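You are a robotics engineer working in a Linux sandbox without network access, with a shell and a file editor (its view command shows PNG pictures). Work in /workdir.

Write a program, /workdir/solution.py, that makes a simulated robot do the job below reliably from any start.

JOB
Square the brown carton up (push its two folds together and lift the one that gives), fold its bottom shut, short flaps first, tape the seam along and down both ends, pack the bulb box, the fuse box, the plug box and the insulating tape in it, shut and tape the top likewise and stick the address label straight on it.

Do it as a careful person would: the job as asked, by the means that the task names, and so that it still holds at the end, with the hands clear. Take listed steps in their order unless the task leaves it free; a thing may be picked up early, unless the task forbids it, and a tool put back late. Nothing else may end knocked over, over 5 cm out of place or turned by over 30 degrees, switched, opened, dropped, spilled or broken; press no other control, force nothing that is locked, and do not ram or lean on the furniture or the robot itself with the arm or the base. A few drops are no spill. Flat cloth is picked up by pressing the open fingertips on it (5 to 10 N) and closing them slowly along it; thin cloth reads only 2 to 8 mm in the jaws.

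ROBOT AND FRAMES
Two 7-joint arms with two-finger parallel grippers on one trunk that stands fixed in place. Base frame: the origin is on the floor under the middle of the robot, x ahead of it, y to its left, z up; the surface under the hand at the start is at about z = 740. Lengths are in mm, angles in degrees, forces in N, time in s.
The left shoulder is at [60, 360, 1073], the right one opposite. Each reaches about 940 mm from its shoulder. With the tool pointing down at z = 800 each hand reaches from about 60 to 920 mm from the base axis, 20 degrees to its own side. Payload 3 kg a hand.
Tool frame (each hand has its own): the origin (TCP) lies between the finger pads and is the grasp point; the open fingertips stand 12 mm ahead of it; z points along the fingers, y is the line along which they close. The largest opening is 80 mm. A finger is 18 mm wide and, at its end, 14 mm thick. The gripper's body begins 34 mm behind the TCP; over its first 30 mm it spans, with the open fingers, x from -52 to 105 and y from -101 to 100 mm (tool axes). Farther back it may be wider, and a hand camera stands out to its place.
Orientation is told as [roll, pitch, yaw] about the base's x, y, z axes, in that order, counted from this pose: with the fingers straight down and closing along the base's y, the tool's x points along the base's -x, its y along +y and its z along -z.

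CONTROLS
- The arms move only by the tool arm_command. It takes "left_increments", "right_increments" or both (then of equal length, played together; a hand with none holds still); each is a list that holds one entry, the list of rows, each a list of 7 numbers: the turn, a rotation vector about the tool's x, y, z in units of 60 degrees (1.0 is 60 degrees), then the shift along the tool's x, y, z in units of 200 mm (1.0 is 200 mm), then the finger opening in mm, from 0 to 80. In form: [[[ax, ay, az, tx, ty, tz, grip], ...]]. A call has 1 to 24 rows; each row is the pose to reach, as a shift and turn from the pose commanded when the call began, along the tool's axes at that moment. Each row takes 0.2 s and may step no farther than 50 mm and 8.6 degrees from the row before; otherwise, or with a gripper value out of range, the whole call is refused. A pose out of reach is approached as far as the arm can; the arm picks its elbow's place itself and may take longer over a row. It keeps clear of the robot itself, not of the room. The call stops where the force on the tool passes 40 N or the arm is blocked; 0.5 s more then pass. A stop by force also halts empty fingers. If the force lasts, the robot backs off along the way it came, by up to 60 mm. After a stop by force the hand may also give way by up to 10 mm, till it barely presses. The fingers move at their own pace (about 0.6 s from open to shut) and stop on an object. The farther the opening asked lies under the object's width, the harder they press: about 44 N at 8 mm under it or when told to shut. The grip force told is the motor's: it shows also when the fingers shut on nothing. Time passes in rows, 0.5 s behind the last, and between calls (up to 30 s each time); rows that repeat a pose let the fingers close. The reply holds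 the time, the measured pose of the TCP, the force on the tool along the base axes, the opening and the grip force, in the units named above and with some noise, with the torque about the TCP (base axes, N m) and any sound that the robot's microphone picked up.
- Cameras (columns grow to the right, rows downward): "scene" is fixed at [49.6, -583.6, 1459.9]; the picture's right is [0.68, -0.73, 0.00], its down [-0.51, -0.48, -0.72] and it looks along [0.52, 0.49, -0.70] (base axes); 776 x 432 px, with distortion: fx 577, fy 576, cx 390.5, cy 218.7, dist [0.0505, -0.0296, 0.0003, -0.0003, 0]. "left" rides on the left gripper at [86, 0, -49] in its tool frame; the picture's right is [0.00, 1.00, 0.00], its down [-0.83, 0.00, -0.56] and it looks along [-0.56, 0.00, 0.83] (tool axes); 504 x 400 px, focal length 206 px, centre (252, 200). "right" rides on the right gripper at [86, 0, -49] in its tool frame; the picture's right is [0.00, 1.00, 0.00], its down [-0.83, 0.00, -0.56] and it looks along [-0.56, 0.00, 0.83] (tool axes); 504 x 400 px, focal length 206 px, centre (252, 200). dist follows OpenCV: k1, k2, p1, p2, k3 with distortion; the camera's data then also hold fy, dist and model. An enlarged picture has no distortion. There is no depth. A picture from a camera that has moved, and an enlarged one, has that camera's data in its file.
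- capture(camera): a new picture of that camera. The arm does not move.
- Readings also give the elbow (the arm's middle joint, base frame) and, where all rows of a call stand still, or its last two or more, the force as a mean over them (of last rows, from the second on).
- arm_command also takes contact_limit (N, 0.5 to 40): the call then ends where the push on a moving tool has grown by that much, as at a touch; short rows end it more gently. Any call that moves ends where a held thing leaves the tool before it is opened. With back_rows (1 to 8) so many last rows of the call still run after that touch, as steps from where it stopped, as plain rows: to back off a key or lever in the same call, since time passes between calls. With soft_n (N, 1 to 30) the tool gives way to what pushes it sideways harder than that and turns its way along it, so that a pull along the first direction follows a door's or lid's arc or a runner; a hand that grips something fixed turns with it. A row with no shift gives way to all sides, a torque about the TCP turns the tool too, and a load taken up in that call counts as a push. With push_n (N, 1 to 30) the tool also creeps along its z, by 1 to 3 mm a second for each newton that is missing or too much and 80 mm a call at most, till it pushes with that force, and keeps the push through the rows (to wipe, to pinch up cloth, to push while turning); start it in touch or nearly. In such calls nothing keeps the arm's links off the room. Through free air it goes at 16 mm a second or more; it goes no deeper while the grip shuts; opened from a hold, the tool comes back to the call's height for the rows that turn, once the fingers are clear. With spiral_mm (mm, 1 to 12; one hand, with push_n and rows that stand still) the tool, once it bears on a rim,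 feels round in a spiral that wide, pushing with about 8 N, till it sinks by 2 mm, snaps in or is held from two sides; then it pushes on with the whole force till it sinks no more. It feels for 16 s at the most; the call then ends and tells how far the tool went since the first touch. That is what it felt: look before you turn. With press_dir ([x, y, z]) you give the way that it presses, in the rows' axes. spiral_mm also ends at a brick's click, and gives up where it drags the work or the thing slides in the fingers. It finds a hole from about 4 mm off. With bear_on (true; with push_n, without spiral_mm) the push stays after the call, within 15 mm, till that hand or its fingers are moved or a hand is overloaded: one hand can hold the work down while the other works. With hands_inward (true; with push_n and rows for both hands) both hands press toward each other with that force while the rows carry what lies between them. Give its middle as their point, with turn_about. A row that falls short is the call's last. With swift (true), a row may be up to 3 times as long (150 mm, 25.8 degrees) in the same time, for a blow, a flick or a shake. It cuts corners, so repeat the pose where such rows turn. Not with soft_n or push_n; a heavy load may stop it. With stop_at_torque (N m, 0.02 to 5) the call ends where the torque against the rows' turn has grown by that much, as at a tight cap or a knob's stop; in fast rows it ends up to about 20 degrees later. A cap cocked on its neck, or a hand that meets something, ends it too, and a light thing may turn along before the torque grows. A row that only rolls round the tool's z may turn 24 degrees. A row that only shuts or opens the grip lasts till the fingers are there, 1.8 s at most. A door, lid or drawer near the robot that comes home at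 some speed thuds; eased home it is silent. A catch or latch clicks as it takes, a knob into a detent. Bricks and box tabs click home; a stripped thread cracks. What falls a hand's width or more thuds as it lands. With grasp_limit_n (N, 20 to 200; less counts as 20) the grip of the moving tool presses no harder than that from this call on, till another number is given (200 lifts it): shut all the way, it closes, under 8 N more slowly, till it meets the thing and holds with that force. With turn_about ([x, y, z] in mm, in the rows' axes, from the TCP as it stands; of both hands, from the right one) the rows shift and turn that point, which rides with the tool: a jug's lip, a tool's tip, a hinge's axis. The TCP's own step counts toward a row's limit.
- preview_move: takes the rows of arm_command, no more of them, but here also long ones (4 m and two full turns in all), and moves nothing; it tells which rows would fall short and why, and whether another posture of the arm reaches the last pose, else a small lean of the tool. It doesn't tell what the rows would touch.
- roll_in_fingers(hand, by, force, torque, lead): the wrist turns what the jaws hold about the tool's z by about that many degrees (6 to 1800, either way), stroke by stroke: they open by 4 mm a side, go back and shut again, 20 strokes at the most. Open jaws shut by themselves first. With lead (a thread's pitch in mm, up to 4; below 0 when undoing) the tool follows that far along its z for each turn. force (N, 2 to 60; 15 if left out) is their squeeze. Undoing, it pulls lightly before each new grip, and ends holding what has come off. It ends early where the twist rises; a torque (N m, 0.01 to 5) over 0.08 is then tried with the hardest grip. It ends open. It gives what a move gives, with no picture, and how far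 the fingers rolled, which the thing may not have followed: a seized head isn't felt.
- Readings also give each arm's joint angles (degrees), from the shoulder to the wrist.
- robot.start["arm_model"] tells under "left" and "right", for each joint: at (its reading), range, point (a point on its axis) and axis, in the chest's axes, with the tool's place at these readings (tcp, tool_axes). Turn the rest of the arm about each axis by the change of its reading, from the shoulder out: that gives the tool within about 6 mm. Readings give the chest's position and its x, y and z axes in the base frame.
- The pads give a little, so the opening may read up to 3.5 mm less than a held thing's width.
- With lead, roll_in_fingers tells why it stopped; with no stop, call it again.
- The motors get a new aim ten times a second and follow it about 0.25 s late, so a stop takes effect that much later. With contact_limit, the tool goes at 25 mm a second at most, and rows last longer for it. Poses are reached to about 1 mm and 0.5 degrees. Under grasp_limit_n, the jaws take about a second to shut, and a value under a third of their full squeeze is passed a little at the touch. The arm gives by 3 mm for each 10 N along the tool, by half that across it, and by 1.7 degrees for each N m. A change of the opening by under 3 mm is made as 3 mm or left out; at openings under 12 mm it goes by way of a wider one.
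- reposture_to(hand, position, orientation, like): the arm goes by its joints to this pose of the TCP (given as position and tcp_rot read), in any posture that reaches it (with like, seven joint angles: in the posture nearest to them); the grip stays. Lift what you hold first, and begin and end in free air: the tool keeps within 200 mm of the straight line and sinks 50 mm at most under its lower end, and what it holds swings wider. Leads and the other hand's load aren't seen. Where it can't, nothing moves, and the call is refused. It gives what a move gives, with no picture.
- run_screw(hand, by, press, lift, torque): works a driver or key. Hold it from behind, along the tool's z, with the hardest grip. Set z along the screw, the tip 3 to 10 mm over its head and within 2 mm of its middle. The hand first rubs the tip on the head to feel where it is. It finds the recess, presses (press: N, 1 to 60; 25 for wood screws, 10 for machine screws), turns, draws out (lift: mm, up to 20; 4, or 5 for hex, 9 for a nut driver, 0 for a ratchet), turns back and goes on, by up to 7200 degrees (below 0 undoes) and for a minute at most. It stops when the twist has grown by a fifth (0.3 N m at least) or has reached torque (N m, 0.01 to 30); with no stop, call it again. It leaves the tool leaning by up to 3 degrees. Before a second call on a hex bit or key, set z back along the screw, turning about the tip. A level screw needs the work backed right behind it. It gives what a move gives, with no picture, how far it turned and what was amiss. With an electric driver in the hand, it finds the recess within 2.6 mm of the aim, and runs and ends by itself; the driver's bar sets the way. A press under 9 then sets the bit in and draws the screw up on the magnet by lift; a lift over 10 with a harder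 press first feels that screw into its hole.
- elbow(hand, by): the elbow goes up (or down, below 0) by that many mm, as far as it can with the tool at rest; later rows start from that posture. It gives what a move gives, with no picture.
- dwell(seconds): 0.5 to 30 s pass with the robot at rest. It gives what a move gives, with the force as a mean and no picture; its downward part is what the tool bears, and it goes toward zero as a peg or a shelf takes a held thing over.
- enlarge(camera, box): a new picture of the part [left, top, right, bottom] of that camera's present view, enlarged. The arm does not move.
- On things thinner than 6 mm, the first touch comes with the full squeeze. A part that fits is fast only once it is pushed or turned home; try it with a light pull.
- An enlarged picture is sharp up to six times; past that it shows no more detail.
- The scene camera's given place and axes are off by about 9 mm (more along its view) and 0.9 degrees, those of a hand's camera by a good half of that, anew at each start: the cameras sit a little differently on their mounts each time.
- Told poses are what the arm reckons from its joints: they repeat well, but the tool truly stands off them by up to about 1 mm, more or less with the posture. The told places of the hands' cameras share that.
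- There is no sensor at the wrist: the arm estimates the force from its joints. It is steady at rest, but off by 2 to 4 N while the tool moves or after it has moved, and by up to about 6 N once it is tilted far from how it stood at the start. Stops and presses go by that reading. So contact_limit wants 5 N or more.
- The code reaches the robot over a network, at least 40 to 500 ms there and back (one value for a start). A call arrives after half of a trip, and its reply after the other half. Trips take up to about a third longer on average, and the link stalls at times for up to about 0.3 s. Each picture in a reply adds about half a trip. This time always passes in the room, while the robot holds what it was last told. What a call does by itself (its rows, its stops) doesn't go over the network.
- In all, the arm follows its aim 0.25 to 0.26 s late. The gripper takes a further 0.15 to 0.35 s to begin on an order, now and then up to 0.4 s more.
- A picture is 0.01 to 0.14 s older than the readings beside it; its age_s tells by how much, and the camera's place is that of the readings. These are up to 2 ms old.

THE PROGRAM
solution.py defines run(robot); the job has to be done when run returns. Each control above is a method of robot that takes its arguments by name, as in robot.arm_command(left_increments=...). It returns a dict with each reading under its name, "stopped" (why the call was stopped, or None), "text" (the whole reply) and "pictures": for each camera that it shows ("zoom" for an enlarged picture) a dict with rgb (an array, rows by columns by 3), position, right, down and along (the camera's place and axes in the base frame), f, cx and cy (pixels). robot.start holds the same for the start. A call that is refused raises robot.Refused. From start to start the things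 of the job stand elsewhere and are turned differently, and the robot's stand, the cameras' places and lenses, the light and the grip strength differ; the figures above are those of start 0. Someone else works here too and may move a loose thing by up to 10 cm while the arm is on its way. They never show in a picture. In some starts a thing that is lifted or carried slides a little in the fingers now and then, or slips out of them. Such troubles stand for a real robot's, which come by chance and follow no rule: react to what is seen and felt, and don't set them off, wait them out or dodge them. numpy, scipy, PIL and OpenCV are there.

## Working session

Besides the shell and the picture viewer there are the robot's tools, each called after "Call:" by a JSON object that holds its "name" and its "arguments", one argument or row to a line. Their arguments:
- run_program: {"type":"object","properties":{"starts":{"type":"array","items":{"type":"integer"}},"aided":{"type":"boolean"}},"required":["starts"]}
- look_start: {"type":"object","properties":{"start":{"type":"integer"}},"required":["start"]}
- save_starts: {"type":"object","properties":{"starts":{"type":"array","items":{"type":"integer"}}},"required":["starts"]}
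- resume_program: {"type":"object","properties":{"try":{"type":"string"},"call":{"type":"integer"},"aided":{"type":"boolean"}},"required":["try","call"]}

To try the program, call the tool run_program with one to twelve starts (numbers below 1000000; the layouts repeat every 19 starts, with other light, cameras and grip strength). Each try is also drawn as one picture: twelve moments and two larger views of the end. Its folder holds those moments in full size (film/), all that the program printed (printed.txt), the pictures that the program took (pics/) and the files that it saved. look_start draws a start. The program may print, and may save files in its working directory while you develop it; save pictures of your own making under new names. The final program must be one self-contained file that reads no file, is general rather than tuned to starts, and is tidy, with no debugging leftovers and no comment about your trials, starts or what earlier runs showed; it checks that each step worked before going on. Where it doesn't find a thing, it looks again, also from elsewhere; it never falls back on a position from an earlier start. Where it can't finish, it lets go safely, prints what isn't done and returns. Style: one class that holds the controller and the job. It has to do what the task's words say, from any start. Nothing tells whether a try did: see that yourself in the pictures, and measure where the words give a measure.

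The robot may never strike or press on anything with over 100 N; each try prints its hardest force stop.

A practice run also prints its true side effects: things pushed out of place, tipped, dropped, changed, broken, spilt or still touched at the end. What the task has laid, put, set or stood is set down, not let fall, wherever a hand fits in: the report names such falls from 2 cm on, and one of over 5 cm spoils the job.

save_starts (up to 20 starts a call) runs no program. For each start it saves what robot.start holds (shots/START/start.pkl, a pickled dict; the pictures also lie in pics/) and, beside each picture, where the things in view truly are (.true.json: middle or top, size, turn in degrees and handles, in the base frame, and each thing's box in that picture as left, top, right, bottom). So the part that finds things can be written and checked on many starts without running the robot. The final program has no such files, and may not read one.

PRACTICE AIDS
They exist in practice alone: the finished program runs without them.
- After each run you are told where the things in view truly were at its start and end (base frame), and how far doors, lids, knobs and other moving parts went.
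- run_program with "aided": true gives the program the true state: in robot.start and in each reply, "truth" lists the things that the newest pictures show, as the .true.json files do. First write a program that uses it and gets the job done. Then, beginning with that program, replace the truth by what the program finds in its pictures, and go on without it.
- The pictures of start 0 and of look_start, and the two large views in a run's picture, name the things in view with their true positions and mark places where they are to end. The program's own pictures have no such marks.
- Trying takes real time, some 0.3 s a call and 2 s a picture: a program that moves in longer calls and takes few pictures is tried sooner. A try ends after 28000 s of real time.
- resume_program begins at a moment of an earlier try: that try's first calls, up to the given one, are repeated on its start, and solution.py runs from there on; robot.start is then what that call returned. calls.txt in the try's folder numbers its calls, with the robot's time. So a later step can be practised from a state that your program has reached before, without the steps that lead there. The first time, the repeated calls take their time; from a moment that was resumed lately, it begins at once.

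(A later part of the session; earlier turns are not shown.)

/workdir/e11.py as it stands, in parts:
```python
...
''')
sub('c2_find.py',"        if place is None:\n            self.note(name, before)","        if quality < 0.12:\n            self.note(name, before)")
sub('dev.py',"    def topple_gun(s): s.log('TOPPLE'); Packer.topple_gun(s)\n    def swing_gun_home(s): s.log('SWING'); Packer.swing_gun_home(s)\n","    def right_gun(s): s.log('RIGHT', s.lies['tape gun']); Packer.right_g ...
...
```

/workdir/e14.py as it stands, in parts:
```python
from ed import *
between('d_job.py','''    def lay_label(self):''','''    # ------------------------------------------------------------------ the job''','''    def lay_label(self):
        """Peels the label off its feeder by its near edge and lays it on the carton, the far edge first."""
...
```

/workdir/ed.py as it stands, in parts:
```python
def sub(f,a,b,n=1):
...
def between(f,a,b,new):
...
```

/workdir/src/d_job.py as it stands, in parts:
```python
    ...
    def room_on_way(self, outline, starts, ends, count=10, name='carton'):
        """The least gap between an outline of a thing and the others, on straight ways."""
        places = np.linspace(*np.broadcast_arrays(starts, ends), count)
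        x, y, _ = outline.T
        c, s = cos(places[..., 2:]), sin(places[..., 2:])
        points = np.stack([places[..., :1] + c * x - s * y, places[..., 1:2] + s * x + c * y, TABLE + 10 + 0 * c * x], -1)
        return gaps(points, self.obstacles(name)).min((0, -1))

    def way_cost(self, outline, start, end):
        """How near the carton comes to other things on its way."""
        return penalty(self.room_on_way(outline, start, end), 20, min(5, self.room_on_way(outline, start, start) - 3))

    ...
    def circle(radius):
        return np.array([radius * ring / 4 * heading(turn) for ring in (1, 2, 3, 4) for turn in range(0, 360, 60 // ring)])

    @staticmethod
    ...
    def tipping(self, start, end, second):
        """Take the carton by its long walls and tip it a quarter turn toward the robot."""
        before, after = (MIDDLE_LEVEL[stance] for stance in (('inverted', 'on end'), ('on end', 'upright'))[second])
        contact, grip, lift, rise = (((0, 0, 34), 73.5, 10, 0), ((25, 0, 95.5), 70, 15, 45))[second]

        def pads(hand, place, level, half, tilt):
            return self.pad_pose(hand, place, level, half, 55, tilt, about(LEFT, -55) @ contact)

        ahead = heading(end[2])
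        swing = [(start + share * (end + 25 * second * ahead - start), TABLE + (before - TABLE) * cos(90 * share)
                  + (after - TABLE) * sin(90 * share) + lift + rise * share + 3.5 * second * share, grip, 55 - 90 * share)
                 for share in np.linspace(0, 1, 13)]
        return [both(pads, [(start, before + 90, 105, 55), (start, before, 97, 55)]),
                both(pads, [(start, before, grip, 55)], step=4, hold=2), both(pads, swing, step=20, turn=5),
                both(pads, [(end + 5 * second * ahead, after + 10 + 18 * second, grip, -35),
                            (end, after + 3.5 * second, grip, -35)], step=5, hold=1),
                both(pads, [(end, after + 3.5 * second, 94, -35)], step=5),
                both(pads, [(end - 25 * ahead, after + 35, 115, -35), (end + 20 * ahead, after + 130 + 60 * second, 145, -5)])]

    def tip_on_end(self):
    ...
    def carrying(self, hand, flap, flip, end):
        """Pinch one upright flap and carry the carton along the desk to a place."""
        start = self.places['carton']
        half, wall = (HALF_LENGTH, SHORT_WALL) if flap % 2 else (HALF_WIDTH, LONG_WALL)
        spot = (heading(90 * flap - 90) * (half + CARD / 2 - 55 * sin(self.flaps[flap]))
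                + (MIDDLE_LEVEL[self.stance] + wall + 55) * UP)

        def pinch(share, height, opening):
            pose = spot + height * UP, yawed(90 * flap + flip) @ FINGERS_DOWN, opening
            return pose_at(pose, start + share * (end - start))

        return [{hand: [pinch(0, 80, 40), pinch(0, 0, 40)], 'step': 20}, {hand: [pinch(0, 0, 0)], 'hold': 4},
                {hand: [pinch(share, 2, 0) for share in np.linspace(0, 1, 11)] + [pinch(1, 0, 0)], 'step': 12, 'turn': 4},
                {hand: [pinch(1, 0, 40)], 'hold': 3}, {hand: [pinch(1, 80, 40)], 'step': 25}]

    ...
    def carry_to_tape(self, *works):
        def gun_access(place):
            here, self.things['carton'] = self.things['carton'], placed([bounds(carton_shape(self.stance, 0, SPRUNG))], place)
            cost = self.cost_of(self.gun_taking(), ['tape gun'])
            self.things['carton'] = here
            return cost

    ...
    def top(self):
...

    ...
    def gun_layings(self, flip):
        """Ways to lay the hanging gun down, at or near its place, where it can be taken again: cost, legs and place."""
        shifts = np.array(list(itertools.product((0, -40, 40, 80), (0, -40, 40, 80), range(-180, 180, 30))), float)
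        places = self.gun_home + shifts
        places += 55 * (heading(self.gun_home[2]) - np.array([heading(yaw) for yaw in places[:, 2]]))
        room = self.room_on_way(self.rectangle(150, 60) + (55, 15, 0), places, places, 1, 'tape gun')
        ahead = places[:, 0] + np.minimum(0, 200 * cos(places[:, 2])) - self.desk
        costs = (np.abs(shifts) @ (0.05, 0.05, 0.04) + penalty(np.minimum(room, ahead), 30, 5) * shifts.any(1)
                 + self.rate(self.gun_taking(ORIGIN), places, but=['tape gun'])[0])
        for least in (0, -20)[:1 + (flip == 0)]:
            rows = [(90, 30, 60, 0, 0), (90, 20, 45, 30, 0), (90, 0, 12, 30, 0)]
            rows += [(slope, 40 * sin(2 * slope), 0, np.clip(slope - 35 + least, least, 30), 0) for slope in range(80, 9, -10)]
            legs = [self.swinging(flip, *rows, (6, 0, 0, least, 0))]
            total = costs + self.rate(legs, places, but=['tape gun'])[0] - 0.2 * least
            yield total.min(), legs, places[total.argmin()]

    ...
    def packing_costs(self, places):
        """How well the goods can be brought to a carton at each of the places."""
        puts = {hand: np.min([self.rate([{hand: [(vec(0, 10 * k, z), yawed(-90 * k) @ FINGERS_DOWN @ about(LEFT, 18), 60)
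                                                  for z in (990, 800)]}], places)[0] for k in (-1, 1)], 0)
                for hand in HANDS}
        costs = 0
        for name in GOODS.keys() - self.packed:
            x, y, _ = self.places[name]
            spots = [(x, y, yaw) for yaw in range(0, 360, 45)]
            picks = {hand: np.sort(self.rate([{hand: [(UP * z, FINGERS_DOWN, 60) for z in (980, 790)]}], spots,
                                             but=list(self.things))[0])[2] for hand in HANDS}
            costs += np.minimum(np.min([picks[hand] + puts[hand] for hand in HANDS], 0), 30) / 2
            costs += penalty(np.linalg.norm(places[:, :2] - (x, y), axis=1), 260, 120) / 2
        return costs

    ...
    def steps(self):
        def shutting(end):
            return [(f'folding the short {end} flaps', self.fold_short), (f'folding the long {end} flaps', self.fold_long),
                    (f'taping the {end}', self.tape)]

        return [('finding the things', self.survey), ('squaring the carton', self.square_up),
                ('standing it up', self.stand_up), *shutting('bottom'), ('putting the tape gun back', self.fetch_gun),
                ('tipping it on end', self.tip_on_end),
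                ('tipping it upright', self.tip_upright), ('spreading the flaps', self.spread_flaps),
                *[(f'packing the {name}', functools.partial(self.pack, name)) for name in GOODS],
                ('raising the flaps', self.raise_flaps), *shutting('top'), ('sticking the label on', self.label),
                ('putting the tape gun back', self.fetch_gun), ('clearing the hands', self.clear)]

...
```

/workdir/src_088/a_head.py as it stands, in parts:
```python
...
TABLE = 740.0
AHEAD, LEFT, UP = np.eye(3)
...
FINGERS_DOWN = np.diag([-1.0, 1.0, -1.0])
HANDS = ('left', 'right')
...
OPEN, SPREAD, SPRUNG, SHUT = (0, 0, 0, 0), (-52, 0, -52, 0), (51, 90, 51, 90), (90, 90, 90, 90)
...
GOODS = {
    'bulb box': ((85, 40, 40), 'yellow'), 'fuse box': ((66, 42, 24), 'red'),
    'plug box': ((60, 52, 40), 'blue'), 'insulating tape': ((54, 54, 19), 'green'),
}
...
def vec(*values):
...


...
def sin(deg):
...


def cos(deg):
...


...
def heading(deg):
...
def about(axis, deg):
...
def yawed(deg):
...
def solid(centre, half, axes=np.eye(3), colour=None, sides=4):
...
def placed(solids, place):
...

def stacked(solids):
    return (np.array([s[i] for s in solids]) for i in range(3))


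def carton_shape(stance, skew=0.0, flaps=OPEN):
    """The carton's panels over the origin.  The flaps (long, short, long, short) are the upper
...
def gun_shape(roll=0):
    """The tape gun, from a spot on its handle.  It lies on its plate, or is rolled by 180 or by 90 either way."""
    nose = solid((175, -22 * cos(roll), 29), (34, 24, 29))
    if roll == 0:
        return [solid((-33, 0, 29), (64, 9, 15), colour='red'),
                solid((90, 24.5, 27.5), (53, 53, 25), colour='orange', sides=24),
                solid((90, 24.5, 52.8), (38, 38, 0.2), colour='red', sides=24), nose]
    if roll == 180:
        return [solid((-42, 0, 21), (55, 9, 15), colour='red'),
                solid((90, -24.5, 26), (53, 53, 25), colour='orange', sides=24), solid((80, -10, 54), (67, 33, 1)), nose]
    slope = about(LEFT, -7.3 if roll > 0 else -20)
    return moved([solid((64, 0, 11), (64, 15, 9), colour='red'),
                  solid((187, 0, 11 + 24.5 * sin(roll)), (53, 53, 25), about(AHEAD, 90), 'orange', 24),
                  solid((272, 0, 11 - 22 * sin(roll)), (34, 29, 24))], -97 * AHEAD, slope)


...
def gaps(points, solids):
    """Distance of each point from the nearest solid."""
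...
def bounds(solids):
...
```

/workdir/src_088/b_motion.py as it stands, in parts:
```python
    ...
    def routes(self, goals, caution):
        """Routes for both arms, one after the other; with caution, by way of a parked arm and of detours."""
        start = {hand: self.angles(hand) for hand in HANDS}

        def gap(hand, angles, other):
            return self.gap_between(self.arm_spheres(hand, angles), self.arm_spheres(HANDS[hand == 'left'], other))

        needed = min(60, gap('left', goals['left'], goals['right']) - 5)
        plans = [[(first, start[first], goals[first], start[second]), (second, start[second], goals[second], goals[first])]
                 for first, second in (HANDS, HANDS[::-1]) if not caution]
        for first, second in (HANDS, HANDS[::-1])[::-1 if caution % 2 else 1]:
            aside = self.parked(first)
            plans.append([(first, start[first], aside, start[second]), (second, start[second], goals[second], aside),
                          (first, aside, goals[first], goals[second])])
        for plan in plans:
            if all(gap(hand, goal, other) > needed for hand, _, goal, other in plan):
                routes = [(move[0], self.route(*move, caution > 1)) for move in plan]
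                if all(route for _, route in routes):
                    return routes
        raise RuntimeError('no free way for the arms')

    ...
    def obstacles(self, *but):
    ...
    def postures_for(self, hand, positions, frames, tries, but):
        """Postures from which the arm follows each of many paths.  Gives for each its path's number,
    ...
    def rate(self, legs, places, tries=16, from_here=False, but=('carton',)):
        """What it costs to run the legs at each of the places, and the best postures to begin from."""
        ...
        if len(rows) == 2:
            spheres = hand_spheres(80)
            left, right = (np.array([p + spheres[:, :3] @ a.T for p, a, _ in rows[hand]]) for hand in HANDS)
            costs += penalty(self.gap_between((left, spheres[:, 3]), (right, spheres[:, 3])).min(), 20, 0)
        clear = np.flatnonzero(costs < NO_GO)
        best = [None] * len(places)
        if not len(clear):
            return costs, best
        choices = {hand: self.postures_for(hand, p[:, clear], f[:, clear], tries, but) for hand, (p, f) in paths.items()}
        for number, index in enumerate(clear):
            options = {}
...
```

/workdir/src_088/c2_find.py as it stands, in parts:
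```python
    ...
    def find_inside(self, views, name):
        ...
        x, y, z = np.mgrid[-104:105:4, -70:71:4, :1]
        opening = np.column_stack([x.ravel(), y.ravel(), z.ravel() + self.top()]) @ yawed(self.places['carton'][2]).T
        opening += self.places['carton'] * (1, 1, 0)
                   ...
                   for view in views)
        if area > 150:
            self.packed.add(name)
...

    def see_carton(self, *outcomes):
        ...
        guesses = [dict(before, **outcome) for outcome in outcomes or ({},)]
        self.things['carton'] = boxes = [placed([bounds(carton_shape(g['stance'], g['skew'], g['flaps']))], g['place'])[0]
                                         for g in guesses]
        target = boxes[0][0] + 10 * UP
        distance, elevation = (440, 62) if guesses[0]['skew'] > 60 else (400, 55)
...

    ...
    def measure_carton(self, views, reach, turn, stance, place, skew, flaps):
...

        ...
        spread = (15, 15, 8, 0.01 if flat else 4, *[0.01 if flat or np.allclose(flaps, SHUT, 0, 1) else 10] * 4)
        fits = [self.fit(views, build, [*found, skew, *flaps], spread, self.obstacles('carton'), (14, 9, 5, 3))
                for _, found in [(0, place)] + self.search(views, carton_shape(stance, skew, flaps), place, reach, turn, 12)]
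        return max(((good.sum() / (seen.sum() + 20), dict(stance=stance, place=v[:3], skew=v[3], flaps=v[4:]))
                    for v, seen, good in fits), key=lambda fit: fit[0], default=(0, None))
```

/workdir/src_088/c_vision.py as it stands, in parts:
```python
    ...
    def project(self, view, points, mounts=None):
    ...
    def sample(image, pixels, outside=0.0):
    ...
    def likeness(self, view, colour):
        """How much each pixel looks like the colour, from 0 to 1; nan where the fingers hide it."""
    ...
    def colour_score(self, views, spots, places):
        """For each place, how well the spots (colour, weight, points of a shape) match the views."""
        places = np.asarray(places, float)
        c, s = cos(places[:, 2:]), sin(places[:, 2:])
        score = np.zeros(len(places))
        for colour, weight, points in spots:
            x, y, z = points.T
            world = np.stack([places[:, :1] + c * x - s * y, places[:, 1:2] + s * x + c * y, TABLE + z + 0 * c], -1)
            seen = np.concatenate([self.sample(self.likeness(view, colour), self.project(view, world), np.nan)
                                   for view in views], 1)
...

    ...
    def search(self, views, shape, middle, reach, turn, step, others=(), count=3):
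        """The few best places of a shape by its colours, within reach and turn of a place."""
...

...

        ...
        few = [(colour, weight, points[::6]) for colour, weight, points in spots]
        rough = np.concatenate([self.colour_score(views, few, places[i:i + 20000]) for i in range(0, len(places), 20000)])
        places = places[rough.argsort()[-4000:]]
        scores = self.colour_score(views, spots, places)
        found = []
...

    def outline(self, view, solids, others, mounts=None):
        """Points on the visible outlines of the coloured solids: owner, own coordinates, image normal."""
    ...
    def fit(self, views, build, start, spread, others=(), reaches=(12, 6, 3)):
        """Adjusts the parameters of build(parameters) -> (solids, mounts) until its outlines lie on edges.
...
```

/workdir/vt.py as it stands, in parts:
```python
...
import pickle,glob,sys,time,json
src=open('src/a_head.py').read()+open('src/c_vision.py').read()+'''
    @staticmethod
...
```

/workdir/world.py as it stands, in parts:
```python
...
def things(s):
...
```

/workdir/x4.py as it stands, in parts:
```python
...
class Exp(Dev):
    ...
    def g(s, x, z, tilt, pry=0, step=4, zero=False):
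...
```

```bash
cd /workdir; cat > e15.py <<'E'
from ed import *
sub('a_head.py','''colour='orange', sides=24), solid((80, -10, 54), (67, 33, 1)), nose]''','''colour='orange', sides=24),
                solid((80, -10, 54), (67, 33, 1)), nose]''')
sub('a_head.py','''def stacked(solids):''','''def laid_out(points, places):
    """Points round the origin, set on the table at each of many places."""
    x, y, z = points.T
    c, s = cos(places[..., 2:]), sin(places[..., 2:])
    return np.stack([places[..., :1] + c * x - s * y, places[..., 1:2] + s * x + c * y, TABLE + z + 0 * c], -1)


def stacked(solids):''')
sub('b_motion.py','''        plans = [[(first, start[first], goals[first], start[second]), (second, start[second], goals[second], goals[first])]
''','''        plans = [[(first, start[first], goals[first], start[second]),
                  (second, start[second], goals[second], goals[first])]
''')
sub('b_motion.py','''        choices = {hand: self.postures_for(hand, p[:, clear], f[:, clear], tries, but) for hand, (p, f) in paths.items()}
''','''        choices = {hand: self.postures_for(hand, positions[:, clear], frames[:, clear], tries, but)
                   for hand, (positions, frames) in paths.items()}
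''')
between('c_vision.py','''        c, s = cos(places[:, 2:])''','''            seen = np''','''        score = np.zeros(len(places))
        for colour, weight, points in spots:
            world = laid_out(points, places)
''')
sub('c_vision.py','''        rough = np.concatenate([self.colour_score(views, few, places[i:i + 20000]) for i in range(0, len(places), 20000)])
''','''        rough = np.concatenate([self.colour_score(views, few, places[i:i + 20000])
                                for i in range(0, len(places), 20000)])
''')
between('c2_find.py','''        opening = np.column_stack([x.ravel()''','''        if area > 150''','''        opening = laid_out(np.column_stack([x.ravel(), y.ravel(), z.ravel() + self.top() - TABLE]),
                           self.places['carton'][None])
        area = 16 * max(np.sum(self.sample(self.likeness(view, GOODS[name][1]), self.project(view, opening)) > 0.5)
                        for view in views)
''')
between('c2_find.py','''        self.things['carton'] = boxes''','''        target = boxes''','''        boxes = [placed([bounds(carton_shape(g['stance'], g['skew'], g['flaps']))], g['place'])[0] for g in guesses]
        self.things['carton'] = boxes
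''')
between('c2_find.py','''        fits = [self.fit(views, build, [*found''','''        return max(((good''','''        hits = self.search(views, carton_shape(stance, skew, flaps), place, reach, turn, 12)
        fits = [self.fit(views, build, [*found, skew, *flaps], spread, self.obstacles('carton'), (14, 9, 5, 3))
                for _, found in [(0, place)] + hits]
''')
between('d_job.py','''        x, y, _ = outline.T''','''    def way_cost''','''        return gaps(laid_out(outline + 10 * UP, places), self.obstacles(name)).min((0, -1))

''')
sub('d_job.py','''heading(turn) for ring in (1, 2, 3, 4) for turn in range(0, 360, 60 // ring)])''','''heading(turn)
                         for ring in (1, 2, 3, 4) for turn in range(0, 360, 60 // ring)])''')
sub('d_job.py','''        swing = [(start + share * (end + 25 * second * ahead - start), TABLE + (before - TABLE) * cos(90 * share)
                  + (after - TABLE) * sin(90 * share) + lift + rise * share + 3.5 * second * share, grip, 55 - 90 * share)
                 for share in np.linspace(0, 1, 13)]''','''        swing = [(start + share * (end + 25 * second * ahead - start),
                  TABLE + (before - TABLE) * cos(90 * share) + (after - TABLE) * sin(90 * share) + lift + rise * share,
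                  grip, 55 - 90 * share) for share in np.linspace(0, 1, 13)]''')
sub('d_job.py',"((25, 0, 95.5), 70, 15, 45))[second]","((25, 0, 95.5), 70, 15, 48.5))[second]")
sub('d_job.py','''after + 35, 115, -35), (end + 20''','''after + 35, 115, -35),
                            (end + 20''')
sub('d_job.py','''+ [pinch(1, 0, 0)], 'step': 12, 'turn': 4},''','''+ [pinch(1, 0, 0)],
                 'step': 12, 'turn': 4},''')
sub('d_job.py','''            here, self.things['carton'] = self.things['carton'], placed([bounds(carton_shape(self.stance, 0, SPRUNG))], place)
''','''            here = self.things['carton']
            self.things['carton'] = placed([bounds(carton_shape(self.stance, 0, SPRUNG))], place)
''')
sub('d_job.py','''least, least, 30), 0) for slope in range(80, 9, -10)]''','''least, least, 30), 0)
                     for slope in range(80, 9, -10)]''')
between('d_job.py','''        puts = {hand: np.min(''','''        costs = 0''','''        def putting(hand, k):
            axes = yawed(-90 * k) @ FINGERS_DOWN @ about(LEFT, 18)
            return self.rate([{hand: [(vec(0, 10 * k, z), axes, 60) for z in (990, 800)]}], places)[0]

        puts = {hand: np.minimum(putting(hand, -1), putting(hand, 1)) for hand in HANDS}
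''')
sub('d_job.py','''self.fold_short), (f'folding the long {end} flaps', self.fold_long),
                    (f'taping''','''self.fold_short),
                    (f'folding the long {end} flaps', self.fold_long), (f'taping''')
sub('d_job.py','''                ('tipping it on end', self.tip_on_end),
                ('tipping it upright', self.tip_upright), ('spreading the flaps', self.spread_flaps),''','''                ('tipping it on end', self.tip_on_end), ('tipping it upright', self.tip_upright),
                ('spreading the flaps', self.spread_flaps),''')
E
python3 e15.py; awk 'length>120 {print FILENAME":"FNR": "$0}' src/a_head.py src/b_motion.py src/c_vision.py src/c2_find.py src/d_job.py; cat dr.sh; LAST=20 FIRST=0 ./dr.sh '[2,16]' 500 | cut -c1-400
```

```text
#!/bin/bash
# dr.sh 'list' : dry run on two cpus
python3 dry2.py "list($1)[::2]" > d0.txt 2>&1 & python3 dry2.py "list($1)[1::2]" > d1.txt 2>&1; wait; cat d0.txt d1.txt | grep -v -i -e gimbal -e as_euler | sort -n -s -k1,1 | cut -c1-${2:-330}
2 |0 |1 [ 514 -114 30] drag[-37 59 -7] [ 514 -114 30] |2 [ 409 -138 10] |3 |4 [ 466 -186 40] |5 |6 |7 [ 544 -258 0] |8 [ 599 -186 0] |9 |10 r5 |11 r5 |12 r15 |13 r6 |14 |15 [ 599 -186 0] |16 [ 571 -138 30] |17 |18 |19 |20 calls 492 t1004 cpu136 []
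16 |0 |1 [ 499 -231 20] drag[31 -8 26] [ 499 -231 20] |2 [ 424 -183 10] |3 |4 [ 451 -207 40] |5 |6 |7 [ 484 -375 0] |8 [ 584 -303 0] |9 |10 r4 |11 r4 |12 r15 |13 r5 |14 |15 [ 544 -255 0] |16 [ 526 -231 30] |17 |18 |19 |20 calls 505 t1025 cpu119 []
```

```bash
cd /workdir; python3 mk.py; rm -rf src_090; cp -r src src_090; cat > mem.sh <<'E'
#!/bin/bash
for i in $(seq 1 500); do echo "$(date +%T) $(ps -eo rss,comm | awk '/python/ {s+=$1; if($1>m)m=$1; n++} END {print n, int(s/1024), int(m/1024)}')"; sleep 10; done > mem.txt
E
chmod +x mem.sh; (setsid nohup ./mem.sh >/dev/null 2>&1 &); df -h /workdir | tail -1; free -m | head -2
```

```text
/dev/vda        252G  4.5G   77G   6% /
               total        used        free      shared  buff/cache   available
Mem:            3984         380        3511          13         322        3604
```

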